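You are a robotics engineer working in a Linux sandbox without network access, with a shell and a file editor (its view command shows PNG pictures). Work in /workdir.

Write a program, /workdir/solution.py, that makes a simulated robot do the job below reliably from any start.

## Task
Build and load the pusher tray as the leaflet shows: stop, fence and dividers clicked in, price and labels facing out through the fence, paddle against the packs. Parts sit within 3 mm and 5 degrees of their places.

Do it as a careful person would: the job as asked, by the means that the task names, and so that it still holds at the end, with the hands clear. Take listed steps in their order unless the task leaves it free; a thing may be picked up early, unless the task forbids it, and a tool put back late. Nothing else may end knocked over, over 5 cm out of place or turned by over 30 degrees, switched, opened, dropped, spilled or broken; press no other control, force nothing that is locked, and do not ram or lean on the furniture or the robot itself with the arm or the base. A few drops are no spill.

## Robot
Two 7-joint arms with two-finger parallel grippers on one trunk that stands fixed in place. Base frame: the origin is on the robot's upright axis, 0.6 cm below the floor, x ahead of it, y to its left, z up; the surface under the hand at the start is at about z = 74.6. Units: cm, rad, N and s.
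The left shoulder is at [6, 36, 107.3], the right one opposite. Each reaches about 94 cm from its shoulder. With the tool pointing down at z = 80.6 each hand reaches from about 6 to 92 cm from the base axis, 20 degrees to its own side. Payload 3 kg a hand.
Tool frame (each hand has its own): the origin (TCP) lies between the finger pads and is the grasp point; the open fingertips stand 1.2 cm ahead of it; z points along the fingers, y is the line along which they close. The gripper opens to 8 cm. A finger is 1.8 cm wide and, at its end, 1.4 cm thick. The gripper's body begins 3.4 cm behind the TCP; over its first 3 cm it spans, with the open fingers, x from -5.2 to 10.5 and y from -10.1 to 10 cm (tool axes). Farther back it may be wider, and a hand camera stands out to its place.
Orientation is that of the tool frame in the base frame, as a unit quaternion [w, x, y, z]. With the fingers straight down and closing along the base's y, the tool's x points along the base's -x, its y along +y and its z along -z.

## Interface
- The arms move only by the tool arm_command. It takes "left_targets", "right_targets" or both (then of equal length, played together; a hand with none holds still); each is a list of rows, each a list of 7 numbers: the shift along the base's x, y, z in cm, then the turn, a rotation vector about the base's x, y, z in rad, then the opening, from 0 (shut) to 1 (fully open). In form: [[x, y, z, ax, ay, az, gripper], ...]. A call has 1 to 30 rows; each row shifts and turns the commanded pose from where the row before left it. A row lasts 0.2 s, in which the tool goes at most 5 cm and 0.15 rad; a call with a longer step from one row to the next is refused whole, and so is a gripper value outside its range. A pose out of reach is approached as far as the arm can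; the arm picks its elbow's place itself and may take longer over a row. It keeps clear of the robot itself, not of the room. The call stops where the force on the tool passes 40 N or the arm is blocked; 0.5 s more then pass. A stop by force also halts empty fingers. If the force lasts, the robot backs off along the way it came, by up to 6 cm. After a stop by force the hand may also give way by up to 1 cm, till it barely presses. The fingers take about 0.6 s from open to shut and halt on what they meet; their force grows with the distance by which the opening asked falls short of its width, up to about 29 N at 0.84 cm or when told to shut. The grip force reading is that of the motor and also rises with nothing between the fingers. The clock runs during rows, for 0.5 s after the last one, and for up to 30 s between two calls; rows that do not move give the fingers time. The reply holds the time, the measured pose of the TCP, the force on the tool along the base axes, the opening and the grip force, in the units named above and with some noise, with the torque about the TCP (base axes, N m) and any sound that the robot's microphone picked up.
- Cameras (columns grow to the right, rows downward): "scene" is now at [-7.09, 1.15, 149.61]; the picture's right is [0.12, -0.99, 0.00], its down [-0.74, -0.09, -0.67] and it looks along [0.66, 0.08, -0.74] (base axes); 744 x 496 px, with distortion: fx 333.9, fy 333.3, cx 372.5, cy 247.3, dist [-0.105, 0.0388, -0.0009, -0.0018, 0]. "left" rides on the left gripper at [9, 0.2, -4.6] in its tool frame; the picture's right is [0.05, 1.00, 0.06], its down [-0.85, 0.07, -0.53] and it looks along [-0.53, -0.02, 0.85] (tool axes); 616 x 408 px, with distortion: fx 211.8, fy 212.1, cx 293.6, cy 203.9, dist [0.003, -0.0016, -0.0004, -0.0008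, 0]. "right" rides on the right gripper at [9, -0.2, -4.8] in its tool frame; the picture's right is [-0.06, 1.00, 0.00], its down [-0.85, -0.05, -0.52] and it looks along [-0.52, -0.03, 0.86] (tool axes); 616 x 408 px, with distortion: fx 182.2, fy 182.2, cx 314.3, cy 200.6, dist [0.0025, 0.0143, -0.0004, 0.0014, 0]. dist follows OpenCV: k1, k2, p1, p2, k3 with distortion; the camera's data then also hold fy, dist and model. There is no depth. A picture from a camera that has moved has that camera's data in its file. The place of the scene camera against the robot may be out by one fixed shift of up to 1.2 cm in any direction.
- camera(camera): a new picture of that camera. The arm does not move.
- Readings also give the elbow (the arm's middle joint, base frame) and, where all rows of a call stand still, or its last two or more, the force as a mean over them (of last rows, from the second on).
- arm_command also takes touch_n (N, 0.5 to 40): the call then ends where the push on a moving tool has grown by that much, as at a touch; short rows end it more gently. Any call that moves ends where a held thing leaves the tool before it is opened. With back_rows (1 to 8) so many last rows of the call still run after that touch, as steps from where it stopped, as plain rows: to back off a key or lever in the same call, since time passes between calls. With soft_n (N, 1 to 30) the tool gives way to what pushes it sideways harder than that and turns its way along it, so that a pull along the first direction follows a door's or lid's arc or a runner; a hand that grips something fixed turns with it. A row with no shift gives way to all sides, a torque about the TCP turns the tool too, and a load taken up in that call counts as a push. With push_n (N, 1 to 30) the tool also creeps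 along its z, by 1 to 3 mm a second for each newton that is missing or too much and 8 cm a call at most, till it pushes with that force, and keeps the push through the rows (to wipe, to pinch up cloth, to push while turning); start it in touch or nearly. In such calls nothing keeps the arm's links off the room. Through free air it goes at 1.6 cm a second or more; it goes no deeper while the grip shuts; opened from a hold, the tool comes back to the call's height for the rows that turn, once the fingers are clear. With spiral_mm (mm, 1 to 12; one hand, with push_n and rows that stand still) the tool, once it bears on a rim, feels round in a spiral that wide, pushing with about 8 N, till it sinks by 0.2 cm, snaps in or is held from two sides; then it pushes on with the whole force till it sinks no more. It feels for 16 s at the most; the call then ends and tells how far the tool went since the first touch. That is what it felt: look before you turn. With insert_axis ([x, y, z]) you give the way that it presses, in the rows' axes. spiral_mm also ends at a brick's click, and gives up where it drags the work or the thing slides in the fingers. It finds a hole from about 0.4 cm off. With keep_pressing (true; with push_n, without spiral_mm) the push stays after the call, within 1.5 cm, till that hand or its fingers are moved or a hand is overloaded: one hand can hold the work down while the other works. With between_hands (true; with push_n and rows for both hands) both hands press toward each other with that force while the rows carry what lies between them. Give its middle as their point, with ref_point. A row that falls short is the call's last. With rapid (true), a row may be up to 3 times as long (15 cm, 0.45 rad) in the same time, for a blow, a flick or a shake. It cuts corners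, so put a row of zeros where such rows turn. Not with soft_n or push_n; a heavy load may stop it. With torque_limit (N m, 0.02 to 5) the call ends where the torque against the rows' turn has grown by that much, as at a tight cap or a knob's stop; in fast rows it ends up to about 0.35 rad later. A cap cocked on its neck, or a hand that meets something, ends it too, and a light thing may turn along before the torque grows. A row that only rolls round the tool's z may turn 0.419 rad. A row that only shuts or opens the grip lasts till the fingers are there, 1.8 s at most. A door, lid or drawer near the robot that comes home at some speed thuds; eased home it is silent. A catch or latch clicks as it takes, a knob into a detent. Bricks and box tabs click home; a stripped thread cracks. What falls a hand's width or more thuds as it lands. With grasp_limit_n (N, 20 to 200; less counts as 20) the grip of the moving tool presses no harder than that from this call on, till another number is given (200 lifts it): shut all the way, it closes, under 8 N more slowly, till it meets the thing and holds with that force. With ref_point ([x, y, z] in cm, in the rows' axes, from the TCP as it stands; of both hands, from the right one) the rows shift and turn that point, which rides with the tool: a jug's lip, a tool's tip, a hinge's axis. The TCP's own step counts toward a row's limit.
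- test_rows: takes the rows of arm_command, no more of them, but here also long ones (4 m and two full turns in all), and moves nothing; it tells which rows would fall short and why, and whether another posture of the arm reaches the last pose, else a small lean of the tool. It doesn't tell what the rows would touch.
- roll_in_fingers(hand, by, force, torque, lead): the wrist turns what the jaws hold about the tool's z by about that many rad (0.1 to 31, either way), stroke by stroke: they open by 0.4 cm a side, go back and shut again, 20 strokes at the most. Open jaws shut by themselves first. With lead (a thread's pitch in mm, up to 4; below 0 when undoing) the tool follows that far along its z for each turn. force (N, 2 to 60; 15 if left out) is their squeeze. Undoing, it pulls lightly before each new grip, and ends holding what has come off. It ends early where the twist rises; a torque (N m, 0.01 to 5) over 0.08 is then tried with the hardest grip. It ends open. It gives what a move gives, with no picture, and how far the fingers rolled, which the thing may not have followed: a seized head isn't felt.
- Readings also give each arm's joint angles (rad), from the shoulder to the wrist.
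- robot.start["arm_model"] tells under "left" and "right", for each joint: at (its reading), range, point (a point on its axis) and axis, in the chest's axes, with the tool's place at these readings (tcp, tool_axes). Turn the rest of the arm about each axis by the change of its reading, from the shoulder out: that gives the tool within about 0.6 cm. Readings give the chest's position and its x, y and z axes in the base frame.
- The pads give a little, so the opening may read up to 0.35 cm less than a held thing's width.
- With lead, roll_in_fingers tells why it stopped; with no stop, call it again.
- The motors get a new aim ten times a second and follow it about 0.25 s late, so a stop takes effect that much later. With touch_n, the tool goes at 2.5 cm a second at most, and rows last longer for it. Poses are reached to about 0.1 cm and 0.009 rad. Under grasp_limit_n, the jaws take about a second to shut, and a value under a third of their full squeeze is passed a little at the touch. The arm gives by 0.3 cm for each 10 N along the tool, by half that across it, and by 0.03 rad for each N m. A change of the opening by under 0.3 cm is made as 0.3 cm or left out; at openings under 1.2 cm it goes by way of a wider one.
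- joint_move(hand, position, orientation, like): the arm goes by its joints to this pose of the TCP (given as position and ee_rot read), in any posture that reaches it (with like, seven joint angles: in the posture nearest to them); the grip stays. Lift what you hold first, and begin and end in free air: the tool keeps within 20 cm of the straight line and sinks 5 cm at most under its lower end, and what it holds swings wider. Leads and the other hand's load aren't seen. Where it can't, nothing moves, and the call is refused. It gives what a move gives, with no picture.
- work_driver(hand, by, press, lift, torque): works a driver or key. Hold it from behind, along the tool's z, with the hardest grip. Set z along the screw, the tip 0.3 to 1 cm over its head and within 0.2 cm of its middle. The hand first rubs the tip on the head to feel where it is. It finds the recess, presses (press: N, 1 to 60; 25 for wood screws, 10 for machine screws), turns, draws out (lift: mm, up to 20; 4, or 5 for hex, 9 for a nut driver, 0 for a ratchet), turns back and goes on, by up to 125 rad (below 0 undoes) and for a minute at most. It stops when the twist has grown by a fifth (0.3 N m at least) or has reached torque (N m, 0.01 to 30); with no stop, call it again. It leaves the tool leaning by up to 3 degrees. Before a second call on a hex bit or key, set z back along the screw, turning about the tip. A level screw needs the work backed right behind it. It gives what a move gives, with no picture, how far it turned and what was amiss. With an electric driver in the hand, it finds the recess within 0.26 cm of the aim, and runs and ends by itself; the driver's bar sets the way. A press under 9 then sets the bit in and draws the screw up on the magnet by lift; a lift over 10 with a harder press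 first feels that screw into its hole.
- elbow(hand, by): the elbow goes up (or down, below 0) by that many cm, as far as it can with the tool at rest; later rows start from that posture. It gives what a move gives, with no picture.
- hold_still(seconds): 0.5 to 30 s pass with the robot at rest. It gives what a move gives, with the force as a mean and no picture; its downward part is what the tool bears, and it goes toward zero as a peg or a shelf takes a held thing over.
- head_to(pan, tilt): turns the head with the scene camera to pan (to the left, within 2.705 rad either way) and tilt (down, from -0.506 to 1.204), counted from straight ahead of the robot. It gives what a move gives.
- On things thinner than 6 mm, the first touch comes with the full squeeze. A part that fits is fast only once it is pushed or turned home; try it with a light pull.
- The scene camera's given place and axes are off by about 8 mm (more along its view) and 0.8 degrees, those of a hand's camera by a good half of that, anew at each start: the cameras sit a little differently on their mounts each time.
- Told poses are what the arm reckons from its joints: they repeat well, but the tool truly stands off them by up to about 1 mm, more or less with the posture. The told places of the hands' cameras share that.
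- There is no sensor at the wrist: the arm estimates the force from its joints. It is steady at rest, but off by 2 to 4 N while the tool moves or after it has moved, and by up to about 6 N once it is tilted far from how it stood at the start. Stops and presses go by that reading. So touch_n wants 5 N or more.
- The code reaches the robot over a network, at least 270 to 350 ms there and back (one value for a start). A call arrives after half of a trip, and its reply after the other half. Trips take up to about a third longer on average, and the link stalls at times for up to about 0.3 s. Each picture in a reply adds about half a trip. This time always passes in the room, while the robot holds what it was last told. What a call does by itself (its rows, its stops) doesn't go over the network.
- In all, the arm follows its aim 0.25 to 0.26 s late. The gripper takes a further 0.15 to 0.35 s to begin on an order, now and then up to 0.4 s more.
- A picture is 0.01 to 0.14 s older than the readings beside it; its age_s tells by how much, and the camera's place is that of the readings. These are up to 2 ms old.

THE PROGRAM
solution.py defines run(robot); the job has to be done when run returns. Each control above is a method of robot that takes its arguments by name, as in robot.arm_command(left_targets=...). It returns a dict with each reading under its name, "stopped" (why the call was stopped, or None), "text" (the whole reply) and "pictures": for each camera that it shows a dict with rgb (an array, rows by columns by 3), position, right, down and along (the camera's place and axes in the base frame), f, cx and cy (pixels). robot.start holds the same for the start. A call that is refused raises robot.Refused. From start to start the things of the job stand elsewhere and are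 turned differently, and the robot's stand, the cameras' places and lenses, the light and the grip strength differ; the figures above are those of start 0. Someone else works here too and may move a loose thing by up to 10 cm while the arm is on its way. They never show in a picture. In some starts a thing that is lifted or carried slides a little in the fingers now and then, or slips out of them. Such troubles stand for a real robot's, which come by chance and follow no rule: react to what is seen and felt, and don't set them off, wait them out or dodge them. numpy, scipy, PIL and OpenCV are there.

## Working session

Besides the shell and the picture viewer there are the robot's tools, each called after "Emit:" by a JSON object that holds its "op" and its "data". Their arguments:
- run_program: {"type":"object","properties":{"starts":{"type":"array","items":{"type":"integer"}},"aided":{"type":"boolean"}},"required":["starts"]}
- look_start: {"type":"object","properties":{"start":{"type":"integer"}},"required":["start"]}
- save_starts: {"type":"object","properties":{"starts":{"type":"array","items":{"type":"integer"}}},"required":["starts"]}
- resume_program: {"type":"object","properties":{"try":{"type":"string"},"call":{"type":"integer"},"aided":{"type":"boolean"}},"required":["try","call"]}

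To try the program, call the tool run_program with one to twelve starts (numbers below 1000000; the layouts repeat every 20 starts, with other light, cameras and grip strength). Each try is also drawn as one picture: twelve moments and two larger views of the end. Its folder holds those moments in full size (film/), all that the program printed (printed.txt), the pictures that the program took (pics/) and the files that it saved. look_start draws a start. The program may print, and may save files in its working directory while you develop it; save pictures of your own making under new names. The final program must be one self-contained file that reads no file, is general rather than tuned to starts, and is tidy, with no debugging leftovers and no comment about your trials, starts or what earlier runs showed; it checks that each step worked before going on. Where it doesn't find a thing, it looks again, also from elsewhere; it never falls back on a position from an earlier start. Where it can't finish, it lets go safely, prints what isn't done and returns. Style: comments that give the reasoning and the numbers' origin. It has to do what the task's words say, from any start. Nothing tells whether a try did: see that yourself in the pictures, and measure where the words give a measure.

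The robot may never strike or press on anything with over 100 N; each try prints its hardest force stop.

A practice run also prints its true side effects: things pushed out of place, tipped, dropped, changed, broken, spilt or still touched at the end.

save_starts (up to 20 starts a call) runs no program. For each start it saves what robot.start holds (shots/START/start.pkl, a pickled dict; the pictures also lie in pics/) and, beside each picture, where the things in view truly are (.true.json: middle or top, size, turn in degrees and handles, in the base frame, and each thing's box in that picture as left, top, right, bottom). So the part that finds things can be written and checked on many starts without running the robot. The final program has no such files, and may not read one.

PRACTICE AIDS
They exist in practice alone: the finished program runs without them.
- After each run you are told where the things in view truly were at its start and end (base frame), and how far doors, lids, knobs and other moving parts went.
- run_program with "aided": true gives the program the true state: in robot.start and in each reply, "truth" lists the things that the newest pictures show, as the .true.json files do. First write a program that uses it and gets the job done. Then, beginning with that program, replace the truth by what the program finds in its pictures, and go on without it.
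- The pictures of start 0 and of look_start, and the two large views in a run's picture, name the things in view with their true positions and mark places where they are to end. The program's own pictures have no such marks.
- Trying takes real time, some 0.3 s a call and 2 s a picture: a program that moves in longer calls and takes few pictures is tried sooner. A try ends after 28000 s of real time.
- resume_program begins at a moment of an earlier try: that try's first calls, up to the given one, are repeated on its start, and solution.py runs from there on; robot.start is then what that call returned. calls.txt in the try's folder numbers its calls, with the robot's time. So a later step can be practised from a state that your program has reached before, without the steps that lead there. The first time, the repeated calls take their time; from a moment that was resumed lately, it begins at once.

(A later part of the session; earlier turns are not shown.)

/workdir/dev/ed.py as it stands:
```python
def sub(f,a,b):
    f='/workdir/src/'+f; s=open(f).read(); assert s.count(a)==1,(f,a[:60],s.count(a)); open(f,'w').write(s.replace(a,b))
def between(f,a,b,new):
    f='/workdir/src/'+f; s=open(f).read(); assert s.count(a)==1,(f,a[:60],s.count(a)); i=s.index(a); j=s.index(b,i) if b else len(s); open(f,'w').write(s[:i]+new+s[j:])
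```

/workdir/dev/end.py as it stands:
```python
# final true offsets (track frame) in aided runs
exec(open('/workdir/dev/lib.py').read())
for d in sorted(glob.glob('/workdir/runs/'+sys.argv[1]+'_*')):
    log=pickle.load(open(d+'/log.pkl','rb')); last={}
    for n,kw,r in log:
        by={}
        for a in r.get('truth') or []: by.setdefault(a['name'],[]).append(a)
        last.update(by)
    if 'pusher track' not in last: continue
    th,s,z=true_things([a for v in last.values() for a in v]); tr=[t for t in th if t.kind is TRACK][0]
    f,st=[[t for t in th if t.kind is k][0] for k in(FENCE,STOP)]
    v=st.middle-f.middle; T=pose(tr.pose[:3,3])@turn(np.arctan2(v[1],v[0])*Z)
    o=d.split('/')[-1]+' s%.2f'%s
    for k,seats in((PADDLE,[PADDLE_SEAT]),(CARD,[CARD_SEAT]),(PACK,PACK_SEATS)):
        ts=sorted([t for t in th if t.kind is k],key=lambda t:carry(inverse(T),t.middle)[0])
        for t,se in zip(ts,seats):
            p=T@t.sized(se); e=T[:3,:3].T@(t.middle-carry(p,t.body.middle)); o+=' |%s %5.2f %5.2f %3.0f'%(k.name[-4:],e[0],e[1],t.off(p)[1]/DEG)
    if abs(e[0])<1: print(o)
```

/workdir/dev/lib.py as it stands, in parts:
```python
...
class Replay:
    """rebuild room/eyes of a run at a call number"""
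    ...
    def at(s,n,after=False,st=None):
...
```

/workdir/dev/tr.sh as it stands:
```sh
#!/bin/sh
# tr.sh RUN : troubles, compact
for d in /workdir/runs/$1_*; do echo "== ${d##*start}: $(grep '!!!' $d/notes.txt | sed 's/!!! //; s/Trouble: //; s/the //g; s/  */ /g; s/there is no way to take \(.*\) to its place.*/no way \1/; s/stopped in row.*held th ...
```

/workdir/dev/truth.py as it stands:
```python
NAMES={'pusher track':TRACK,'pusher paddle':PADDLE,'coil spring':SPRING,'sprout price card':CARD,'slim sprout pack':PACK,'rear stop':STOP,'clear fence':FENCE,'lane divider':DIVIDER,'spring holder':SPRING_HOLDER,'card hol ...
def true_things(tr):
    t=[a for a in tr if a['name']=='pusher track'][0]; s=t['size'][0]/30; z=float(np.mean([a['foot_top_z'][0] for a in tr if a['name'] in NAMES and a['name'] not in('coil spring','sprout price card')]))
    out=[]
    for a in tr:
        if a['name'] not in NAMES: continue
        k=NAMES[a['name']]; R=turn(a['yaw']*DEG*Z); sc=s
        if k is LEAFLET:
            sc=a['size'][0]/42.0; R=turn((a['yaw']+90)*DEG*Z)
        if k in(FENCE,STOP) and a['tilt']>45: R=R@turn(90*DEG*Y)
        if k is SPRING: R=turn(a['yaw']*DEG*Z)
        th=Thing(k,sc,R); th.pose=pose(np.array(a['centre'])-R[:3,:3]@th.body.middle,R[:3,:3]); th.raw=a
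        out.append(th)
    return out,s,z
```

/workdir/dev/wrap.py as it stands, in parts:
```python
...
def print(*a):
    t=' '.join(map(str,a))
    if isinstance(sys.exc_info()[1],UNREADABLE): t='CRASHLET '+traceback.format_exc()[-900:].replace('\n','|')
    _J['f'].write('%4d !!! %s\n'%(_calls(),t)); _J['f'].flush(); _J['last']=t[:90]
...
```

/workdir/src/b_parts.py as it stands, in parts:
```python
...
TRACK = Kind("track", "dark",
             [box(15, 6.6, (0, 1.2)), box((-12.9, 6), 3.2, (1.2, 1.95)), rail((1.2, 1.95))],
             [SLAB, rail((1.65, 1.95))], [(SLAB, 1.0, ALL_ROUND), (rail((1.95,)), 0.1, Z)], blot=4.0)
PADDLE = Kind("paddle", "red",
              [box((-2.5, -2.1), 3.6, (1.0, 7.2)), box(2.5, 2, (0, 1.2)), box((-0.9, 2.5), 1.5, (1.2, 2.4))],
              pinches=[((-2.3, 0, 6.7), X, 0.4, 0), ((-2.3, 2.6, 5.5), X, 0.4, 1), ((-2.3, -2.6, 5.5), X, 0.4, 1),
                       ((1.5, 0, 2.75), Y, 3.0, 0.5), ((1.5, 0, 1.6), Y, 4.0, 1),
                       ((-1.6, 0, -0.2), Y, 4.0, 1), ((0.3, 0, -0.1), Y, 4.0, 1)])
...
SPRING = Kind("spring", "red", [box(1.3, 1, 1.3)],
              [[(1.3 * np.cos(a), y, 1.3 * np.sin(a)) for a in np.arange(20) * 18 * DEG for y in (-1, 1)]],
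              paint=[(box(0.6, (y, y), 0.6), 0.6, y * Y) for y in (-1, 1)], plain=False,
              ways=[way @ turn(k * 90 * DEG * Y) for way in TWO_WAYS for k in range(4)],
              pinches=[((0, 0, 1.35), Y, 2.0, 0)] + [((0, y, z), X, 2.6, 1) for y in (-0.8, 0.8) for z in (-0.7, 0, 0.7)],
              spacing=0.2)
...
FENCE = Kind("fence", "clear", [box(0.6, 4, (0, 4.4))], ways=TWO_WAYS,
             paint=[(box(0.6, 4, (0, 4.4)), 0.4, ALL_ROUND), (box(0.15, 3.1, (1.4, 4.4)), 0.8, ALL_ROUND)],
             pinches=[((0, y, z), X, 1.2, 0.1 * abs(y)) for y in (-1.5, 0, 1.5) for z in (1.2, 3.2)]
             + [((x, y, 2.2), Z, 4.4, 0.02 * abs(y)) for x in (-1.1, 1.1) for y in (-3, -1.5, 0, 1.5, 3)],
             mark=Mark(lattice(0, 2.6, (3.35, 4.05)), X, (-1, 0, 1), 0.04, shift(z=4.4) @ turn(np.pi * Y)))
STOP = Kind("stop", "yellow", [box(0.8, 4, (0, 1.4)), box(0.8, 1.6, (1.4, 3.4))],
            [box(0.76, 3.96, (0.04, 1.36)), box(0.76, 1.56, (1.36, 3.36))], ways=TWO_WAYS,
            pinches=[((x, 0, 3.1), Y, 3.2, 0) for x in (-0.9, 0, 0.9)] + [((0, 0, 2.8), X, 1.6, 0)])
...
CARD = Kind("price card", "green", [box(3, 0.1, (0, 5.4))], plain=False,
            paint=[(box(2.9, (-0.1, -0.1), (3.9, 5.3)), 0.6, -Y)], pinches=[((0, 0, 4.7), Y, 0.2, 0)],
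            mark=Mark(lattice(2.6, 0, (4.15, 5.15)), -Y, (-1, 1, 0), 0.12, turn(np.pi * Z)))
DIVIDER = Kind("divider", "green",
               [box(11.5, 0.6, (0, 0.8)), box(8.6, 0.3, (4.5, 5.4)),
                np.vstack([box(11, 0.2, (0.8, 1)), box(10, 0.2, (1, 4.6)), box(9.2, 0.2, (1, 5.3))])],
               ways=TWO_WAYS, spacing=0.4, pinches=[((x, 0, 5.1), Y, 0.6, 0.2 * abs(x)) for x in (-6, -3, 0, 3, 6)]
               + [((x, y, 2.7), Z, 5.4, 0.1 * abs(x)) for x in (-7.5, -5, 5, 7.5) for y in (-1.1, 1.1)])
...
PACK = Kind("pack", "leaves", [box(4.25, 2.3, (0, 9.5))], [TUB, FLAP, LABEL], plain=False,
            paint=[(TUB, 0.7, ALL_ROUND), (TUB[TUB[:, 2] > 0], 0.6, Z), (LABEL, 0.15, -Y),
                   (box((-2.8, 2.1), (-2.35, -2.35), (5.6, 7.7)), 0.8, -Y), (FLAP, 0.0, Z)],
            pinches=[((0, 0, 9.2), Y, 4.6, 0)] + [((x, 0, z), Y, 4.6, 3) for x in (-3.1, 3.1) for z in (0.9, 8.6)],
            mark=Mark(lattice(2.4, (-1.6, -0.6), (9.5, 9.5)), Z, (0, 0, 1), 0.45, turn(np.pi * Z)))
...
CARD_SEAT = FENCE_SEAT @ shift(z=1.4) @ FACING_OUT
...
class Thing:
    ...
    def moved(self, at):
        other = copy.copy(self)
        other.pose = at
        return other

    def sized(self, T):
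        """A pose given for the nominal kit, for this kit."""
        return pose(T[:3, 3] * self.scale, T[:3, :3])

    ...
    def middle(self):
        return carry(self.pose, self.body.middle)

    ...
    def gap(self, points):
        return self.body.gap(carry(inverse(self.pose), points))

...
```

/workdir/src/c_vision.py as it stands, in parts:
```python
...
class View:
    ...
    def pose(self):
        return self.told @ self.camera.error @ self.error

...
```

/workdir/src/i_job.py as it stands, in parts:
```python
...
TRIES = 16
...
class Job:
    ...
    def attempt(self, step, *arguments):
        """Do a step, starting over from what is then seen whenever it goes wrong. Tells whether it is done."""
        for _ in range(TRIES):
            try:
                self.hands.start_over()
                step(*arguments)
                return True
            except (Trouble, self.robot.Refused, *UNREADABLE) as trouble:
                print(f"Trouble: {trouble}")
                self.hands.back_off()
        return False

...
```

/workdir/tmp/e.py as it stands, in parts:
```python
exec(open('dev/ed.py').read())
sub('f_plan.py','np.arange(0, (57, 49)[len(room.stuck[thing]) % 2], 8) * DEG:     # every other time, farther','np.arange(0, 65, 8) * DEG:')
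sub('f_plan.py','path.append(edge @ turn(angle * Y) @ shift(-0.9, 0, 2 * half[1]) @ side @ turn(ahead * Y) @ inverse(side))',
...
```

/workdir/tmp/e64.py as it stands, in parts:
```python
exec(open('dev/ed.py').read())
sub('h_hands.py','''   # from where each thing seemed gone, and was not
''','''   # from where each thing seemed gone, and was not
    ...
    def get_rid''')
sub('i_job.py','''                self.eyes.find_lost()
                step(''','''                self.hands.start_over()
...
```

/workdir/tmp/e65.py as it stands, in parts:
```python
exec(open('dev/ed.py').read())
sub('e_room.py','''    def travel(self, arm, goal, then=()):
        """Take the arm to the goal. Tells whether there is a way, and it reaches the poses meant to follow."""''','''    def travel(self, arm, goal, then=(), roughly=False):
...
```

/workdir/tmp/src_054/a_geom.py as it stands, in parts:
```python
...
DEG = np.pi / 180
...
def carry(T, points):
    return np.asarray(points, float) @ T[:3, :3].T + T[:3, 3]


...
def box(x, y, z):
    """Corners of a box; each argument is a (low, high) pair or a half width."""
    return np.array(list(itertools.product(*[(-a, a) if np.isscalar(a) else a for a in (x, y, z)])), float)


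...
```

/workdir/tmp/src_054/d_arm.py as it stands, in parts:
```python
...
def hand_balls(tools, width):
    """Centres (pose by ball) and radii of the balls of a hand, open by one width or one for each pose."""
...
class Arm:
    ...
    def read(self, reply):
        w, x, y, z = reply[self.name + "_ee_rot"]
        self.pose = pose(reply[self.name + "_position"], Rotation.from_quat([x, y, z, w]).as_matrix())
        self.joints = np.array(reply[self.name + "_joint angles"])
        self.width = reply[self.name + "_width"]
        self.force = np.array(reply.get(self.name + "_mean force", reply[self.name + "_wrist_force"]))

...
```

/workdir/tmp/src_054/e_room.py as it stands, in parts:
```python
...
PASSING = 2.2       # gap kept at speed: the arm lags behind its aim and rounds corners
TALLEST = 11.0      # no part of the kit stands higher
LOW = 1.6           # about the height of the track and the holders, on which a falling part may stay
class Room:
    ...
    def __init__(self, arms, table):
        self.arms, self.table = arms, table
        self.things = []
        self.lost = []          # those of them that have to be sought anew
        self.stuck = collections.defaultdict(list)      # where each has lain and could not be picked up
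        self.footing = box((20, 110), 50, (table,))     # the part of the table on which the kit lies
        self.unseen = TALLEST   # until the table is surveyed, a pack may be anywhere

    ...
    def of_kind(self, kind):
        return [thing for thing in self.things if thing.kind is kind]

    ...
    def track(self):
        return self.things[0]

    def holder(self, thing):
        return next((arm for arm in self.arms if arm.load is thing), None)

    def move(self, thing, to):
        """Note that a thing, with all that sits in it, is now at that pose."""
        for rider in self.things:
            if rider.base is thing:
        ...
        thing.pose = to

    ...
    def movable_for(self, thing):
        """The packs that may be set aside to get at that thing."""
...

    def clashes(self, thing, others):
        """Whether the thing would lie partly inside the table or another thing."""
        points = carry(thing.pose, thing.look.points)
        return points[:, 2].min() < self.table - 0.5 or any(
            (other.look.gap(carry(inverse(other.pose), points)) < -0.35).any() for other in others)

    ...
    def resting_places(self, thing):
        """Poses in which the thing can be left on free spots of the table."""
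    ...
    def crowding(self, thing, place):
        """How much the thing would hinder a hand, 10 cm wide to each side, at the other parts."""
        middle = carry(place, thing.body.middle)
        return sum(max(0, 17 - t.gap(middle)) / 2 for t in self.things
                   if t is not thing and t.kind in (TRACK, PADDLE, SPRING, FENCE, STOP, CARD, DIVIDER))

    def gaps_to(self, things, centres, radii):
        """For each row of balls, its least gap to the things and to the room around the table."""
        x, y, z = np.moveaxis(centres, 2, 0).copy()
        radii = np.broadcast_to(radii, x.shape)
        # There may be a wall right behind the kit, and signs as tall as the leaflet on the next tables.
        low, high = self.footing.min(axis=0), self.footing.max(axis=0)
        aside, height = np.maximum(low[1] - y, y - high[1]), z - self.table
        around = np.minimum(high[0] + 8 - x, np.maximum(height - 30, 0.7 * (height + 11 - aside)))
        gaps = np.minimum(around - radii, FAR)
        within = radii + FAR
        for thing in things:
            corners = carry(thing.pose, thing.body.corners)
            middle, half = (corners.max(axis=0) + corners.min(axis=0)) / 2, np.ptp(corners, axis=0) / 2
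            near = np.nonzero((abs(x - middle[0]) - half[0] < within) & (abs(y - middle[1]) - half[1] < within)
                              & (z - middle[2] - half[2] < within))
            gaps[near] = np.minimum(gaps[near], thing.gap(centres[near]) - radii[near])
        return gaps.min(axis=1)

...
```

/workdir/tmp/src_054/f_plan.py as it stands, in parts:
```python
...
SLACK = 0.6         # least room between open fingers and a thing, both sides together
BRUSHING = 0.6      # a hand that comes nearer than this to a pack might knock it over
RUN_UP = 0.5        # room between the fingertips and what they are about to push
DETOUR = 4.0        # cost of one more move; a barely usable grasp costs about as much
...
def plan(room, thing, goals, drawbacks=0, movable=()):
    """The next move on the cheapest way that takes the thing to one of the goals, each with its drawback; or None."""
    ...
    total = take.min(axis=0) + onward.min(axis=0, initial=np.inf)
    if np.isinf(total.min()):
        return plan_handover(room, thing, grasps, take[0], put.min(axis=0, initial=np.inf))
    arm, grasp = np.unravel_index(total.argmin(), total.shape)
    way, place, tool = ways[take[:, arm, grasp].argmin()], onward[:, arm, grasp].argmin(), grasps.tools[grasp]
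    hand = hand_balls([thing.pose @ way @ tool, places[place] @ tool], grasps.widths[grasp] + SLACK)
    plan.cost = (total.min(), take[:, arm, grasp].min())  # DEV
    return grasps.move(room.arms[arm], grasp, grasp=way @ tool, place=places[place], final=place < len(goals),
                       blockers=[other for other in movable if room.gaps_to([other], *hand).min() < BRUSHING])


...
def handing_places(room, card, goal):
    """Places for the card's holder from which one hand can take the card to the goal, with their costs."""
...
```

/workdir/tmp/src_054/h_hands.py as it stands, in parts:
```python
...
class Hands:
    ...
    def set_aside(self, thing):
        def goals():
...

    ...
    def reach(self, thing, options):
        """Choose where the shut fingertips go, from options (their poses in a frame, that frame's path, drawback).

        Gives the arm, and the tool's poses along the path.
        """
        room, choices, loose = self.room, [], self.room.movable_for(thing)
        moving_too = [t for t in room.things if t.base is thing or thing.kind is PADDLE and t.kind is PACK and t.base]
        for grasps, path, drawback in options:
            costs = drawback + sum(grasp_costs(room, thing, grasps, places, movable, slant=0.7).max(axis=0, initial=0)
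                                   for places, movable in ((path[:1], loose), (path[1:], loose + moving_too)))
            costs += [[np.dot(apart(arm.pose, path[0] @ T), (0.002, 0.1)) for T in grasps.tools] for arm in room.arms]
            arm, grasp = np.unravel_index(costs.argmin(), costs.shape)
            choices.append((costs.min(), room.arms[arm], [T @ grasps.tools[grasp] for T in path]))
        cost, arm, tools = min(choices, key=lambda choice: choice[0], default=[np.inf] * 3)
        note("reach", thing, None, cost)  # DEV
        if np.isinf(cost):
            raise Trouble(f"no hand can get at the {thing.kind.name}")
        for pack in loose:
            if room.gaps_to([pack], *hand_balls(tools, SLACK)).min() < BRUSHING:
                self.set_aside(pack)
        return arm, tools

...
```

Emit:
{"op": "run_program", "data": {"starts": [310,311,312,313,314,315,316,317,318,319,327,328], "aided": true}}

```text
start 310: the program ran to its end; ended at 1294 s after 687 calls; force stops 1, the hardest at 42 N; side effects: none; picture: runs/056_start310/film.png
truly, at the start (base frame, cm): pusher track middle [64.5, 7.7, 75.4], turned -86.0 degrees; pusher paddle middle [77.0, 27.0, 77.9], turned 5.0 degrees; coil spring middle [63.4, -25.2, 76.4], turned 84.0 degrees; sprout price card middle [62.9, 33.8, 77.4], turned -137.0 degrees; slim sprout pack middle [73.0, -17.0, 79.0], turned -135.0 degrees; slim sprout pack middle [55.7, 45.7, 79.0], turned -133.0 degrees; slim sprout pack middle [54.8, -19.0, 79.0], turned -65.0 degrees; rear stop middle [74.1, -36.8, 75.3], turned -112.0 degrees; clear fence middle [46.6, 23.4, 75.1], turned 100.0 degrees; lane divider middle [50.2, -2.9, 77.1], turned -97.0 degrees; lane divider middle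 [54.7, 3.0, 77.1], turned -89.0 degrees; card holder middle [63.0, 33.7, 75.3], turned -137.0 degrees; spring holder middle [63.4, -25.2, 75.3], turned -96.0 degrees; leaflet middle [94.2, 14.8, 87.2], turned -82.0 degrees
truly, at the end (base frame, cm): pusher track middle [64.9, 6.6, 75.4], turned -86.0 degrees; pusher paddle middle [65.1, 3.3, 79.1], turned -85.0 degrees; coil spring middle [65.2, 2.6, 78.1], turned 95.0 degrees; sprout price card middle [63.9, 19.7, 79.0], turned -176.0 degrees; slim sprout pack middle [64.0, 16.9, 80.9], turned -176.0 degrees; slim sprout pack middle [64.3, 12.2, 80.9], turned -175.0 degrees; slim sprout pack middle [64.7, 7.8, 80.9], turned -175.0 degrees; rear stop middle [65.7, -4.7, 76.7], turned 94.0 degrees; clear fence middle [63.8, 19.7, 77.2], turned -86.0 degrees; lane divider middle [59.6, 7.3, 77.7], turned -86.0 degrees; lane divider middle [69.9, 8.1, 77.7], turned -86.0 degrees
The tray is built and loaded.

start 311: the program ran to its end; ended at 1576 s after 790 calls; force stops 0; side effects: none; picture: runs/056_start311/film.png
truly, at the start (base frame, cm): pusher track middle [64.2, -1.2, 74.5], turned -101.0 degrees; pusher paddle middle [36.1, -26.1, 77.2], turned -13.0 degrees; coil spring middle [48.1, -29.2, 75.6], turned 83.0 degrees; sprout price card middle [60.6, -26.5, 76.7], turned 109.0 degrees; slim sprout pack middle [80.8, 18.7, 78.4], turned -140.0 degrees; slim sprout pack middle [54.5, 27.8, 78.4], turned 115.0 degrees; slim sprout pack middle [71.9, 27.4, 78.4], turned -111.0 degrees; rear stop middle [59.3, -41.2, 74.3], turned -169.0 degrees; clear fence middle [51.2, 10.1, 74.1], turned -13.0 degrees; lane divider middle [41.0, 3.9, 76.3], turned -98.0 degrees;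 lane divider middle [45.7, -11.3, 76.3], turned -105.0 degrees; card holder middle [60.7, -26.4, 74.3], turned 109.0 degrees; spring holder middle [48.1, -29.2, 74.3], turned -94.0 degrees; leaflet middle [88.0, -14.5, 85.9], turned -111.0 degrees
truly, at the end (base frame, cm): pusher track middle [64.2, -0.9, 74.5], turned -101.0 degrees; pusher paddle middle [63.5, -4.5, 78.5], turned -101.0 degrees; coil spring middle [63.4, -5.2, 77.4], turned 79.0 degrees; sprout price card middle [67.0, 13.2, 78.4], turned 169.0 degrees; slim sprout pack middle [66.3, 10.2, 80.5], turned 170.0 degrees; slim sprout pack middle [65.3, 5.1, 80.5], turned 169.0 degrees; slim sprout pack middle [64.4, 0.4, 80.5], turned 169.0 degrees; rear stop middle [61.9, -13.0, 75.9], turned 79.0 degrees; clear fence middle [66.9, 13.2, 76.4], turned 79.0 degrees; lane divider middle [58.9, 1.3, 76.9], turned -101.0 degrees; lane divider middle [70.0, -0.8, 76.9], turned -101.0 degrees
The tray is built and loaded.

start 312: the program ran to its end; ended at 1098 s after 595 calls; force stops 0; side effects: none; picture: runs/056_start312/film.png
truly, at the start (base frame, cm): pusher track middle [54.5, -18.4, 75.7], turned -91.0 degrees; pusher paddle middle [59.2, -43.0, 78.3], turned -164.0 degrees; coil spring middle [47.5, -44.7, 76.7], turned 80.0 degrees; sprout price card middle [83.2, 9.3, 77.8], turned 171.0 degrees; slim sprout pack middle [59.7, 3.1, 79.4], turned 95.0 degrees; slim sprout pack middle [39.6, -33.7, 79.4], turned 82.0 degrees; slim sprout pack middle [59.4, 16.1, 79.4], turned 125.0 degrees; rear stop middle [41.6, 11.1, 75.5], turned -160.0 degrees; clear fence middle [54.6, -55.8, 75.3], turned -158.0 degrees; lane divider middle [36.3, -11.7, 77.4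], turned -87.0 degrees; lane divider middle [40.1, -9.5, 77.4], turned -84.0 degrees; spring holder middle [47.5, -44.7, 75.5], turned -100.0 degrees; leaflet middle [80.3, -23.8, 88.9], turned -101.0 degrees; card holder middle [83.2, 9.2, 75.5], turned 171.0 degrees
truly, at the end (base frame, cm): pusher track middle [54.5, -18.4, 75.7], turned -91.0 degrees; pusher paddle middle [54.5, -21.7, 79.4], turned -92.0 degrees; coil spring middle [54.4, -22.4, 78.4], turned 88.0 degrees; sprout price card middle [54.8, -4.8, 79.4], turned 180.0 degrees; slim sprout pack middle [54.6, -7.7, 81.3], turned 180.0 degrees; slim sprout pack middle [54.7, -17.0, 81.3], turned 178.0 degrees; slim sprout pack middle [54.8, -12.4, 81.3], turned 178.0 degrees; rear stop middle [54.4, -30.0, 77.0], turned -91.0 degrees; clear fence middle [54.7, -4.8, 77.5], turned 89.0 degrees; lane divider middle [49.2, -17.1, 78.0], turned -91.0 degrees; lane divider middle [59.9, -17.3, 78.0], turned -91.0 degrees; spring holder middle [47.5, -44.7, 75.5], turned -100.0 degrees; plum middle [58.1, 76.8, 77.7], turned -16.0 degrees; plum middle [64.9, 76.0, 77.7], turned 75.0 degrees
The tray is built and loaded.

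start 313: the program ran to its end; ended at 1444 s after 739 calls; force stops 0; side effects: none; picture: runs/056_start313/film.png
truly, at the start (base frame, cm): pusher track middle [51.9, -7.4, 74.9], turned -71.0 degrees; pusher paddle middle [60.7, 29.2, 77.4], turned -15.0 degrees; coil spring middle [44.5, -32.1, 75.8], turned 70.0 degrees; sprout price card middle [64.9, 20.6, 76.9], turned 26.0 degrees; slim sprout pack middle [34.9, -38.0, 78.4], turned -91.0 degrees; slim sprout pack middle [54.4, 13.8, 78.4], turned -53.0 degrees; slim sprout pack middle [63.8, -39.3, 78.4], turned -97.0 degrees; rear stop middle [43.8, 21.9, 74.7], turned -109.0 degrees; clear fence middle [41.5, -45.5, 74.5], turned 84.0 degrees; lane divider middle [33.0, -3.8, 76.5], turned -95.0 degrees; lane divider middle [38.9, -13.8, 76.5], turned -81.0 degrees; spring holder middle [44.5, -32.1, 74.7], turned -108.0 degrees; leaflet middle [80.5, -16.0, 86.7], turned -102.0 degrees; card holder middle [64.9, 20.7, 74.7], turned 26.0 degrees
truly, at the end (base frame, cm): pusher track middle [51.7, -7.1, 74.9], turned -71.0 degrees; pusher paddle middle [52.8, -10.1, 78.5], turned -71.0 degrees; coil spring middle [53.0, -10.7, 77.5], turned 109.0 degrees; sprout price card middle [47.4, 5.1, 78.4], turned -162.0 degrees; slim sprout pack middle [49.8, -1.6, 80.3], turned -161.0 degrees; slim sprout pack middle [51.1, -5.8, 80.3], turned -161.0 degrees; slim sprout pack middle [48.3, 2.5, 80.3], turned -161.0 degrees; rear stop middle [55.3, -17.6, 76.1], turned 109.0 degrees; clear fence middle [47.5, 5.2, 76.6], turned -71.0 degrees; lane divider middle [46.5, -7.7, 77.1], turned -71.0 degrees; lane divider middle [56.1, -4.4, 77.1], turned -71.0 degrees; plum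 middle [51.6, 84.2, 77.0], turned -12.0 degrees; plum middle [58.4, 83.8, 77.0], turned 78.0 degrees
The tray is built and loaded.

start 314: the program ran to its end; ended at 1560 s after 819 calls; force stops 0; side effects: none; picture: runs/056_start314/film.png
truly, at the start (base frame, cm): pusher track middle [60.6, 3.8, 75.7], turned -94.0 degrees; pusher paddle middle [66.4, 32.3, 78.4], turned -5.0 degrees; coil spring middle [51.7, -30.4, 76.7], turned 69.0 degrees; sprout price card middle [90.8, 24.9, 77.9], turned 69.0 degrees; slim sprout pack middle [39.9, -21.8, 79.6], turned -85.0 degrees; slim sprout pack middle [67.4, -26.7, 79.6], turned -31.0 degrees; slim sprout pack middle [59.9, 45.9, 79.6], turned -16.0 degrees; rear stop middle [51.2, 33.3, 75.5], turned -141.0 degrees; clear fence middle [58.7, -36.5, 75.3], turned -72.0 degrees; lane divider middle [44.1, 4.8, 77.5], turned -104.0 degrees; lane divider middle [48.3, -1.7, 77.5], turned -98.0 degrees; spring holder middle [51.7, -30.4, 75.5], turned -111.0 degrees; leaflet middle [87.1, -13.2, 88.2], turned -103.0 degrees; card holder middle [91.0, 24.8, 75.5], turned 69.0 degrees
truly, at the end (base frame, cm): pusher track middle [60.6, 3.9, 75.7], turned -94.0 degrees; pusher paddle middle [60.4, 0.4, 79.7], turned -94.0 degrees; coil spring middle [60.4, -0.3, 78.6], turned -94.0 degrees; sprout price card middle [61.7, 18.2, 79.6], turned 176.0 degrees; slim sprout pack middle [60.8, 5.4, 81.6], turned 176.0 degrees; slim sprout pack middle [61.5, 15.2, 81.6], turned 177.0 degrees; slim sprout pack middle [61.1, 10.2, 81.6], turned 176.0 degrees; rear stop middle [59.8, -8.3, 77.1], turned -94.0 degrees; clear fence middle [61.7, 18.2, 77.6], turned -94.0 degrees; lane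 divider middle [55.1, 5.6, 78.1], turned -94.0 degrees; lane divider middle [66.3, 4.8, 78.1], turned -94.0 degrees
The tray is built and loaded.

start 315: the program ran to its end; ended at 1121 s after 581 calls; force stops 0; side effects: none; picture: runs/056_start315/film.png
truly, at the start (base frame, cm): pusher track middle [52.3, 8.5, 75.1], turned -82.0 degrees; pusher paddle middle [60.7, 31.5, 77.9], turned -137.0 degrees; coil spring middle [45.9, -20.4, 76.2], turned 94.0 degrees; sprout price card middle [35.5, -20.1, 77.4], turned -75.0 degrees; slim sprout pack middle [61.4, -19.2, 79.2], turned -105.0 degrees; slim sprout pack middle [35.2, 42.3, 79.2], turned -23.0 degrees; slim sprout pack middle [60.1, 49.3, 79.2], turned -78.0 degrees; rear stop middle [45.2, -35.0, 75.0], turned -54.0 degrees; clear fence middle [43.8, 29.2, 74.7], turned -55.0 degrees; lane divider middle [31.9, 6.4, 77.0], turned -72.0 degrees; lane divider middle [38.2, -0.2, 77.0], turned -88.0 degrees; spring holder middle [45.9, -20.4, 75.0], turned -86.0 degrees; leaflet middle [75.6, 4.1, 88.2], turned -84.0 degrees; card holder middle [35.4, -20.1, 75.0], turned -75.0 degrees
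truly, at the end (base frame, cm): pusher track middle [52.2, 8.7, 75.1], turned -82.0 degrees; pusher paddle middle [52.7, 5.1, 79.2], turned -82.0 degrees; coil spring middle [52.8, 4.4, 78.1], turned 98.0 degrees; sprout price card middle [50.2, 23.3, 79.1], turned -173.0 degrees; slim sprout pack middle [50.6, 20.2, 81.2], turned -172.0 degrees; slim sprout pack middle [52.0, 10.1, 81.2], turned -172.0 degrees; slim sprout pack middle [51.2, 15.0, 81.2], turned -172.0 degrees; rear stop middle [53.9, -3.8, 76.6], turned -82.0 degrees; clear fence middle [50.2, 23.2, 77.1], turned -82.0 degrees; lane divider middle [46.3, 9.2, 77.6], turned -82.0 degrees; lane divider middle [57.7, 10.7, 77.6], turned -82.0 degrees
The tray is built and loaded.

start 316: the program ran to its end; ended at 1239 s after 649 calls; force stops 0; side effects: none; picture: runs/056_start316/film.png
truly, at the start (base frame, cm): pusher track middle [62.3, -0.7, 75.8], turned -62.0 degrees; pusher paddle middle [49.2, -31.1, 78.5], turned 31.0 degrees; coil spring middle [63.9, -35.8, 76.9], turned 94.0 degrees; sprout price card middle [61.5, 22.2, 78.0], turned -9.0 degrees; slim sprout pack middle [80.5, -24.6, 79.6], turned 19.0 degrees; slim sprout pack middle [52.3, 25.9, 79.6], turned -80.0 degrees; slim sprout pack middle [63.5, 45.9, 79.6], turned -139.0 degrees; rear stop middle [41.9, 23.6, 75.7], turned -57.0 degrees; clear fence middle [75.8, -35.5, 75.5], turned -37.0 degrees; lane divider middle [47.0, -13.3, 77.6], turned -90.0 degrees; lane divider middle [52.8, -7.4, 77.6], turned -76.0 degrees; leaflet middle [85.4, 8.1, 88.6], turned -76.0 degrees; card holder middle [61.5, 22.1, 75.7], turned -9.0 degrees; spring holder middle [63.9, -35.8, 75.7], turned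 -86.0 degrees
truly, at the end (base frame, cm): pusher track middle [62.2, -0.6, 75.8], turned -63.0 degrees; pusher paddle middle [63.8, -3.7, 79.7], turned -63.0 degrees; coil spring middle [64.1, -4.3, 78.7], turned -63.0 degrees; sprout price card middle [56.1, 11.6, 79.6], turned -153.0 degrees; slim sprout pack middle [57.2, 9.0, 81.5], turned -153.0 degrees; slim sprout pack middle [61.6, 0.5, 81.5], turned -153.0 degrees; slim sprout pack middle [59.5, 4.6, 81.5], turned -153.0 degrees; rear stop middle [67.5, -11.1, 77.2], turned -63.0 degrees; clear fence middle [56.0, 11.6, 77.7], turned -63.0 degrees; lane divider middle [56.9, -2.0, 78.2], turned -63.0 degrees; lane divider middle [66.5, 2.8, 78.2], turned 117.0 degrees; plum middle [34.0, 84.1, 77.9], turned 5.0 degrees; plum middle [40.6, 85.8, 77.9], turned 96.0 degrees; plum middle [38.9, 92.4, 77.9], turned -101.0 degrees
The tray is built and loaded.

start 317: the program ran to its end; ended at 1266 s after 711 calls; force stops 0; side effects: none; picture: runs/056_start317/film.png
truly, at the start (base frame, cm): pusher track middle [73.2, -13.0, 75.1], turned 76.0 degrees; pusher paddle middle [86.7, 16.7, 77.6], turned -80.0 degrees; coil spring middle [59.2, -35.1, 76.0], turned 48.0 degrees; sprout price card middle [50.3, -30.5, 77.1], turned -79.0 degrees; slim sprout pack middle [65.9, -42.2, 78.7], turned -143.0 degrees; slim sprout pack middle [72.6, 12.3, 78.7], turned -96.0 degrees; slim sprout pack middle [78.2, 35.2, 78.7], turned 133.0 degrees; rear stop middle [53.5, -57.7, 74.9], turned -96.0 degrees; clear fence middle [61.5, 9.0, 74.7], turned -21.0 degrees; lane divider middle [52.7, -11.6, 76.7], turned -93.0 degrees; lane divider middle [59.2, -10.4, 76.7], turned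 -83.0 degrees; card holder middle [50.1, -30.5, 74.9], turned -79.0 degrees; spring holder middle [59.2, -35.1, 74.9], turned -132.0 degrees
truly, at the end (base frame, cm): pusher track middle [73.0, -13.3, 75.1], turned 76.0 degrees; pusher paddle middle [73.9, -10.0, 78.7], turned 76.0 degrees; coil spring middle [74.0, -9.4, 77.8], turned 76.0 degrees; sprout price card middle [69.9, -26.1, 78.7], turned -14.0 degrees; slim sprout pack middle [72.8, -14.5, 80.6], turned -14.0 degrees; slim sprout pack middle [70.5, -23.4, 80.6], turned -13.0 degrees; slim sprout pack middle [71.7, -18.8, 80.6], turned -14.0 degrees; rear stop middle [75.7, -2.3, 76.4], turned -104.0 degrees; clear fence middle [69.9, -26.1, 76.8], turned 76.0 degrees; lane divider middle [77.8, -15.6, 77.3], turned -104.0 degrees; lane divider middle [67.7, -13.2, 77.3], turned -104.0 degrees
The tray is built and loaded.

start 318: the program ran to its end; ended at 3000 s after 1563 calls; force stops 0; side effects: none; picture: runs/056_start318/film.png
truly, at the start (base frame, cm): pusher track middle [76.4, -10.8, 75.7], turned 79.0 degrees; pusher paddle middle [72.6, -30.2, 78.3], turned -110.0 degrees; coil spring middle [59.7, -36.6, 76.7], turned -132.0 degrees; sprout price card middle [80.8, 20.5, 77.8], turned -34.0 degrees; slim sprout pack middle [53.5, -30.2, 79.5], turned -104.0 degrees; slim sprout pack middle [70.8, 9.1, 79.5], turned 16.0 degrees; slim sprout pack middle [78.6, 32.6, 79.5], turned 0.0 degrees; rear stop middle [68.8, 23.8, 75.5], turned 115.0 degrees; clear fence middle [70.6, -43.0, 75.3], turned 62.0 degrees; lane divider middle [65.5, -8.7, 77.4], turned -110.0 degrees; lane divider middle [53.9, -4.1, 77.4], turned -113.0 degrees; spring holder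 middle [59.7, -36.6, 75.5], turned -129.0 degrees; card holder middle [80.8, 20.4, 75.5], turned -34.0 degrees
truly, at the end (base frame, cm): pusher track middle [76.1, -12.5, 75.7], turned 78.0 degrees; pusher paddle middle [76.9, -9.1, 79.5], turned 78.0 degrees; coil spring middle [77.0, -8.2, 78.6], turned -102.0 degrees; sprout price card middle [80.8, 20.5, 77.8], turned -34.0 degrees; slim sprout pack middle [85.8, 9.0, 79.5], turned -30.0 degrees; slim sprout pack middle [67.9, -43.5, 79.5], turned 0.0 degrees; slim sprout pack middle [69.3, 25.4, 79.5], turned 0.0 degrees; rear stop middle [78.5, -0.9, 77.1], turned -102.0 degrees; clear fence middle [73.4, -26.1, 77.6], turned 78.0 degrees; lane divider middle [65.5, -8.7, 77.4], turned -110.0 degrees; lane divider middle [53.9, -4.1, 77.4], turned -113.0 degrees; card holder middle [80.8, 20.4, 75.5], turned -34.0 degrees; leaflet middle [94.8, -24.3, 87.2], turned -109.0 degrees
CRASH t_aside|    self.set_down(self.fetch(thing, goals))|    ~~~~~~~~~~~~~^^^^^^^^^^^^^^^

start 319: the program ran to its end; ended at 1443 s after 730 calls; force stops 0; side effects: none; picture: runs/056_start319/film.png
truly, at the start (base frame, cm): pusher track middle [62.3, -7.4, 75.0], turned -84.0 degrees; pusher paddle middle [63.3, -40.8, 77.8], turned 99.0 degrees; coil spring middle [48.3, -33.2, 76.1], turned 106.0 degrees; sprout price card middle [54.2, 26.2, 77.2], turned -94.0 degrees; slim sprout pack middle [70.4, 15.3, 79.0], turned -103.0 degrees; slim sprout pack middle [58.5, 16.4, 79.0], turned -3.0 degrees; slim sprout pack middle [40.2, -28.2, 79.0], turned -88.0 degrees; rear stop middle [43.0, 17.2, 74.8], turned 123.0 degrees; clear fence middle [40.0, -43.9, 74.6], turned 79.0 degrees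; lane divider middle [36.3, -7.9, 76.8], turned -91.0 degrees; lane divider middle [47.9, -10.9, 76.8], turned -86.0 degrees; spring holder middle [48.3, -33.2, 74.8], turned -74.0 degrees; leaflet middle [84.0, -14.6, 87.3], turned -92.0 degrees; card holder middle [54.0, 26.2, 74.8], turned -94.0 degrees
truly, at the end (base frame, cm): pusher track middle [62.3, -7.2, 75.0], turned -83.0 degrees; pusher paddle middle [62.8, -10.8, 79.0], turned -84.0 degrees; coil spring middle [62.8, -11.5, 78.0], turned -84.0 degrees; sprout price card middle [60.7, 7.3, 79.0], turned -173.0 degrees; slim sprout pack middle [61.0, 4.2, 81.0], turned -173.0 degrees; slim sprout pack middle [61.6, -0.9, 81.0], turned -174.0 degrees; slim sprout pack middle [62.4, -5.7, 81.0], turned -174.0 degrees; rear stop middle [63.8, -19.6, 76.4], turned -83.0 degrees; clear fence middle [60.6, 7.2, 77.0], turned -83.0 degrees; lane divider middle [56.5, -6.6, 77.5], turned -83.0 degrees; lane divider middle [67.8, -5.3, 77.5], turned -83.0 degrees
The tray is built and loaded.

start 327: the program ran to its end; ended at 1649 s after 788 calls; force stops 0; side effects: none; picture: runs/056_start327/film.png
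truly, at the start (base frame, cm): pusher track middle [48.0, -9.2, 74.1], turned -93.0 degrees; pusher paddle middle [51.7, -31.0, 76.8], turned 113.0 degrees; coil spring middle [40.5, -34.7, 75.2], turned 95.0 degrees; sprout price card middle [33.4, -34.8, 76.3], turned -68.0 degrees; slim sprout pack middle [55.5, 12.9, 78.0], turned 0.0 degrees; slim sprout pack middle [49.0, 22.0, 78.0], turned 23.0 degrees; slim sprout pack middle [57.9, 34.4, 78.0], turned -110.0 degrees; rear stop middle [32.6, 16.7, 74.0], turned -120.0 degrees; clear fence middle [60.3, -40.1, 73.7], turned 97.0 degrees; lane divider middle [28.0, -13.9, 75.9], turned -91.0 degrees; lane divider middle [32.4, -4.5, 75.9], turned -92.0 degrees; spring holder middle [40.5, -34.7, 74.0], turned -85.0 degrees; card holder middle [33.2, -34.8, 74.0], turned -68.0 degrees; leaflet middle [71.5, -5.4, 85.5], turned -92.0 degrees
truly, at the end (base frame, cm): pusher track middle [48.0, -9.0, 74.1], turned -94.0 degrees; pusher paddle middle [47.8, -12.5, 78.1], turned -94.0 degrees; coil spring middle [47.7, -13.2, 77.0], turned 86.0 degrees; sprout price card middle [49.0, 5.2, 78.0], turned 176.0 degrees; slim sprout pack middle [48.8, 2.1, 80.0], turned 177.0 degrees; slim sprout pack middle [48.0, -7.5, 80.0], turned 176.0 degrees; slim sprout pack middle [48.2, -2.8, 80.0], turned 176.0 degrees; rear stop middle [47.2, -21.1, 75.5], turned -94.0 degrees; clear fence middle [48.9, 5.2, 76.0], turned -94.0 degrees; lane divider middle [42.5, -7.4, 76.6], turned -94.0 degrees; lane divider middle [53.6, -8.1, 76.6], turned -94.0 degrees; plum middle [43.5, 85.4, 76.1], turned -10.0 degrees; plum middle [50.3, 85.4, 76.1], turned 81.0 degrees
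The tray is built and loaded.

start 328: the program ran to its end; ended at 1270 s after 632 calls; force stops 0; side effects: none; picture: runs/056_start328/film.png
truly, at the start (base frame, cm): pusher track middle [51.4, 3.5, 74.0], turned -93.0 degrees; pusher paddle middle [60.3, -15.4, 76.4], turned -35.0 degrees; coil spring middle [50.5, -25.3, 74.9], turned 88.0 degrees; sprout price card middle [39.4, -25.3, 75.9], turned -120.0 degrees; slim sprout pack middle [74.4, 28.4, 77.5], turned 124.0 degrees; slim sprout pack middle [53.6, 25.0, 77.5], turned 88.0 degrees; slim sprout pack middle [60.0, 40.9, 77.5], turned 44.0 degrees; rear stop middle [38.9, 28.1, 73.8], turned 40.0 degrees; clear fence middle [58.1, -42.2, 73.6], turned 41.0 degrees; lane divider middle [34.5, 5.6, 75.6], turned -101.0 degrees; lane divider middle [39.8, 1.1, 75.6], turned -83.0 degrees; spring holder middle [50.5, -25.3, 73.8], turned -92.0 degrees; leaflet middle [82.3, -3.4, 86.7], turned -98.0 degrees; card holder middle [39.2, -25.2, 73.8], turned -120.0 degrees
truly, at the end (base frame, cm): pusher track middle [51.4, 3.8, 74.0], turned -93.0 degrees; pusher paddle middle [51.2, 0.6, 77.5], turned -93.0 degrees; coil spring middle [51.2, 0.0, 76.6], turned 87.0 degrees; sprout price card middle [52.1, 16.7, 77.5], turned 178.0 degrees; slim sprout pack middle [51.5, 5.3, 79.3], turned 177.0 degrees; slim sprout pack middle [51.8, 13.9, 79.3], turned 177.0 degrees; slim sprout pack middle [51.8, 9.6, 79.3], turned 177.0 degrees; rear stop middle [50.8, -7.2, 75.2], turned -93.0 degrees; clear fence middle [52.1, 16.7, 75.7], turned -93.0 degrees; lane divider middle [46.4, 5.2, 76.2], turned -93.0 degrees; lane divider middle [56.5, 4.7, 76.2], turned 87.0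 degrees
The tray is built and loaded.
```

```bash
cd /workdir && sh dev/tr.sh 056 | cut -c1-420; python dev/end.py 056
```

```text
== 310:  396 stopped in row 6 (left hand): force on tool passed its limit at 4; 561 pack does not go into its seat; 653 The tray is built and loaded.
== 311:  277 stopped (right hand): held thing left tool; commanded pose is now; 539 REAL DROP; 558 REAL DROP; 621 no way pack; 749 The tray is built and loaded.
== 312:  565 The tray is built and loaded.
== 313:  249 left arm has no clear way; 386 divider does not go into its seat; 412 divider does not go into its seat; 703 The tray is built and loaded.
== 314:  117 stopped (right hand): held thing left tool; commanded pose is now; 205 no way spring; 270 fingers missed spring; 785 The tray is built and loaded.
== 315:  551 The tray is built and loaded.
== 316:  617 The tray is built and loaded.
== 317:  675 The tray is built and loaded.
== 318:  117 paddle does not slide along rail; 230 left arm fell short; 710 could not get hold of card holder; 945 could not get hold of card holder;1187 could not get hold of card holder;1427 could not get hold of card holder;1452 CRASH t_aside| self.set_down(self.fetch(thing, goals))| ~~~~~~~~~
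== 319:  193 right arm has no clear way; 280 stop does not go into its seat; 406 divider has slipped out of fingers; 537 pack has slipped out of fingers; 693 The tray is built and loaded.
== 327:  71 paddle does not go into its seat; 160 stopped (right hand): held thing left tool; commanded pose is now; 214 stopped (right hand): held thing left tool; commanded pose is now; 363 right arm fell short; 526 stopped (right hand): held thing left tool; commanded pose is now; 554 no way pack; 578 stopped (right hand): held thing left tool; commanded pose is now; 641 pack has slipped out of fingers; 751 The tr
== 328:  600 The tray is built and loaded.
056_start310 s0.95 |ddle  0.11 -0.06   1 |card  0.02  0.02   0 |pack  0.00 -0.10   0 |pack  0.14 -0.16   1 |pack  0.08 -0.11   1
056_start311 s1.04 |ddle  0.18 -0.01   0 |card -0.02  0.11   0 |pack -0.01 -0.02   1 |pack  0.19 -0.04   0 |pack  0.09 -0.05   0
056_start312 s0.99 |ddle -0.01  0.04   1 |card  0.01  0.14   1 |pack  0.00 -0.03   1 |pack -0.03  0.23   1 |pack -0.07  0.18   1
056_start313 s0.94 |ddle  0.03  0.07   0 |card  0.08 -0.12   1 |pack  0.05 -0.11   0 |pack -0.11 -0.02   0 |pack -0.15 -0.15   0
056_start314 s1.04 |ddle  0.02  0.05   0 |card  0.01  0.07   0 |pack -0.05  0.09   1 |pack -0.03  0.05   0 |pack -0.11  0.09   0
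056_start315 s1.06 |ddle  0.07  0.01   0 |card -0.06  0.00   1 |pack -0.07 -0.02   0 |pack  0.06 -0.14   0 |pack  0.02 -0.01   0
056_start316 s0.99 |ddle  0.16  0.03   0 |card  0.07  0.07   0 |pack -0.05 -0.12   0 |pack  0.15 -0.06   0 |pack  0.09 -0.04   0
056_start317 s0.96 |ddle  0.21 -0.09   0 |card  0.03 -0.02   0 |pack -0.02  0.04   1 |pack  0.14 -0.04   0 |pack  0.08 -0.09   0
056_start319 s1.05 |ddle  0.11  0.07   1 |card -0.05  0.13   0 |pack -0.05  0.06   0 |pack  0.03  0.05   1 |pack -0.06  0.28   1
056_start327 s1.03 |ddle  0.06  0.03   0 |card -0.02  0.08   0 |pack  0.05  0.08   1 |pack  0.03 -0.20   0 |pack -0.11 -0.10   0
056_start328 s0.94 |ddle  0.07 -0.03   0 |card  0.01 -0.00   1 |pack  0.06 -0.15   0 |pack -0.15  0.08   0 |pack -0.24  0.02   0
```

```bash
cd /workdir && grep "plan \|STEP\|down " runs/056_start318/notes.txt | sed -n 8,50p | cut -c1-70; cat > tmp/t75.py <<'E'
exec(open('dev/lib.py').read())
r=Replay('056:318')
for st in [x for x in r.states if x[2]=='plan' and x[1]>300][:12]:
    R=r.at(st[1],st=st); print(st[1],R.things[st[3]].kind.name,st[3],[np.r_[p.middle[:2],np.arctan2(p.pose[1,0],p.pose[0,0])/DEG].round() for p in R.of_kind(PACK)])
E
OMP_NUM_THREADS=1 python tmp/t75.py
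```

```text
 187   391 plan     spring        7.61 -1.00 1.00 1.00
 187   391 plan     pack          8.09 1.00 1.00 0.00
 205   431 down     pack          0.04
 208   435 plan     spring        1.61 -1.00 1.00 0.00
 230   476 plan     spring        0.82 -1.00 1.00 0.00
 254   514 STEP click_in               108.27
 254   514 plan     fence         16.66 -1.00 0.00 0.00
 277   565 down     fence         -0.01
 282   574 plan     fence         8.85 -1.00 1.00 1.00
 282   574 plan     pack          0.21 -1.00 1.00 0.00
 299   618 down     pack          0.06
 302   622 plan     fence         2.85 -1.00 1.00 0.00
 347   704 STEP click_in               122.89
 347   704 plan     stop          14.54 1.00 0.00 0.00
 369   755 down     stop          -0.04
 372   759 plan     stop          8.52 -1.00 0.00 0.00
 400   826 down     stop          0.01
 403   831 plan     stop          1.72 -1.00 1.00 0.00
 475   959 STEP fit_card               144.68
 480   969 plan     card holder   8.26 1.00 1.00 1.00
 480   969 plan     pack          3.98 1.00 1.00 0.00
 498  1015 down     pack          0.15
 501  1019 plan     card holder   8.26 1.00 1.00 1.00
 501  1019 plan     pack          3.20 1.00 1.00 0.00
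 521  1066 down     pack          -0.06
 524  1070 plan     card holder   8.26 1.00 1.00 1.00
 524  1070 plan     pack          3.98 1.00 1.00 0.00
 544  1114 down     pack          -0.03
 547  1118 plan     card holder   8.26 1.00 1.00 1.00
 547  1118 plan     pack          3.20 1.00 1.00 0.00
 569  1168 down     pack          0.02
 572  1172 plan     card holder   8.26 1.00 1.00 1.00
 572  1172 plan     pack          3.98 1.00 1.00 0.00
 592  1215 down     pack          0.02
 595  1219 plan     card holder   8.26 1.00 1.00 1.00
 595  1219 plan     pack          3.20 1.00 1.00 0.00
 615  1262 down     pack          0.01
 618  1266 plan     card holder   8.26 1.00 1.00 1.00
 618  1266 plan     pack          3.98 1.00 1.00 0.00
 638  1309 down     pack          -0.04
 641  1313 plan     card holder   8.26 1.00 1.00 1.00
 641  1313 plan     pack          3.20 1.00 1.00 0.00
 661  1357 down     pack          -0.05
302 fence 11 [array([ 68., -44.,   0.]), array([79., 33.,  1.]), array([ 86.,   9., -30.])]
347 stop 5 [array([ 68., -44.,   0.]), array([79., 33.,  1.]), array([ 86.,   9., -30.])]
372 stop 5 [array([ 68., -44.,   0.]), array([79., 33.,  1.]), array([ 86.,   9., -30.])]
403 stop 5 [array([ 68., -44.,   0.]), array([79., 33.,  1.]), array([ 86.,   9., -30.])]
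480 card holder 7 [array([ 68., -44.,   0.]), array([79., 33.,  1.]), array([ 86.,   9., -30.])]
480 pack 9 [array([ 68., -44.,   0.]), array([79., 33.,  1.]), array([ 86.,   9., -30.])]
501 card holder 7 [array([ 68., -44.,   0.]), array([69., 25.,  0.]), array([ 86.,   9., -30.])]
501 pack 9 [array([ 68., -44.,   0.]), array([69., 25.,  0.]), array([ 86.,   9., -30.])]
524 card holder 7 [array([ 68., -44.,   0.]), array([81., 33.,  0.]), array([ 86.,   9., -30.])]
524 pack 9 [array([ 68., -44.,   0.]), array([81., 33.,  0.]), array([ 86.,   9., -30.])]
547 card holder 7 [array([ 68., -44.,   0.]), array([69., 25.,  0.]), array([ 86.,   9., -30.])]
547 pack 9 [array([ 68., -44.,   0.]), array([69., 25.,  0.]), array([ 86.,   9., -30.])]
```

```bash
cd /workdir && python - <<'E'
exec(open('dev/ed.py').read())
sub('f_plan.py','''BRUSHING = 0.6      # a hand that comes nearer than this to a pack might knock it over
''','')
sub('e_room.py','''TALLEST = 11.0''','''BRUSHING = 0.6      # a hand that comes nearer than this to a pack might knock it over
TALLEST = 11.0''')
sub('e_room.py','''        self.footing = box((20''','''        self.kept_free = []     # places for a hand, as balls, that were cleared for the present step
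        self.footing = box((20''')
sub('e_room.py','''    def clashes(self''','''    def blockers(self, things, hand):
        """Those of the things that stand in the way of that hand, whose place is then kept free."""
        found = [thing for thing in things if self.gaps_to([thing], *hand).min() < BRUSHING]
        self.kept_free += [hand] if found else []
        return found

    def clashes(self''')
between('e_room.py','''        """How much the thing would hinder a hand''','''    def gaps_to(self''','''        """How much the thing would hinder a hand, 10 cm wide to each side, at the other parts; or bar it outright."""
        there = thing.moved(place)
        barred = sum(self.gaps_to([there], *hand).min() < PASSING for hand in self.kept_free)
        return 20 * barred + sum(max(0, 17 - t.gap(there.middle)) / 2 for t in self.things
                                 if t is not thing and t.kind in (TRACK, PADDLE, SPRING, FENCE, STOP, CARD, DIVIDER))

''')
sub('f_plan.py','''blockers=[other for other in movable if room.gaps_to([other], *hand).min() < BRUSHING])''','''blockers=room.blockers(movable, hand))''')
sub('h_hands.py','''        for pack in loose:
            if room.gaps_to([pack], *hand_balls(tools, SLACK)).min() < BRUSHING:
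                self.set_aside(pack)
''','''        for pack in room.blockers(loose, hand_balls(tools, SLACK)):
            self.set_aside(pack)
''')
sub('i_job.py','''        for _ in range(TRIES):
''','''        self.room.kept_free = []
        for _ in range(TRIES):
''')
E
cat > tmp/t75.py <<'E'
exec(open('dev/lib.py').read())
r=Replay('056:318')
st=[x for x in r.states if x[2]=='plan' and x[1]==480][0]
R=r.at(st[1],st=st); holder=R.things[st[3]]; card=R.of_kind(CARD)[0]; goal=R.track.pose@card.sized(CARD_SEAT); home=holder.pose
def do(thing,goals):
    for _ in range(8):
        m=plan(R,thing,*goals(),R.movable_for(thing)); print(thing.kind.name,plan.cost[0],m.final,len(m.blockers),carry(m.place,thing.body.middle))
        if m.blockers:
            p=m.blockers[0]
            def g():
                pl=R.resting_places(p); return pl,[R.crowding(p,T)+2*DETOUR*(1-T[2,2]) for T in pl]
            do(p,g)
        else:
            R.move(thing,m.place)
            if m.final: return
do(holder,lambda:handing_places(R,card,goal)); do(card,lambda:([goal],0)); card.base=R.track; R.kept_free=[]; do(holder,lambda:([home],0))
E
OMP_NUM_THREADS=1 python tmp/t75.py
```

```text
card holder 8.262771683456371 True 1 [ 51.34 -25.55  75.47]
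pack 6.604313072745966 True 0 [91.84 16.45 79.43]
card holder 2.2627716834563714 True 0 [ 51.34 -25.55  75.47]
price card 0.6939781822557967 True 0 [ 73.33 -26.09  79.41]
card holder 0.9451980155515126 True 0 [80.73 20.54 75.44]
```

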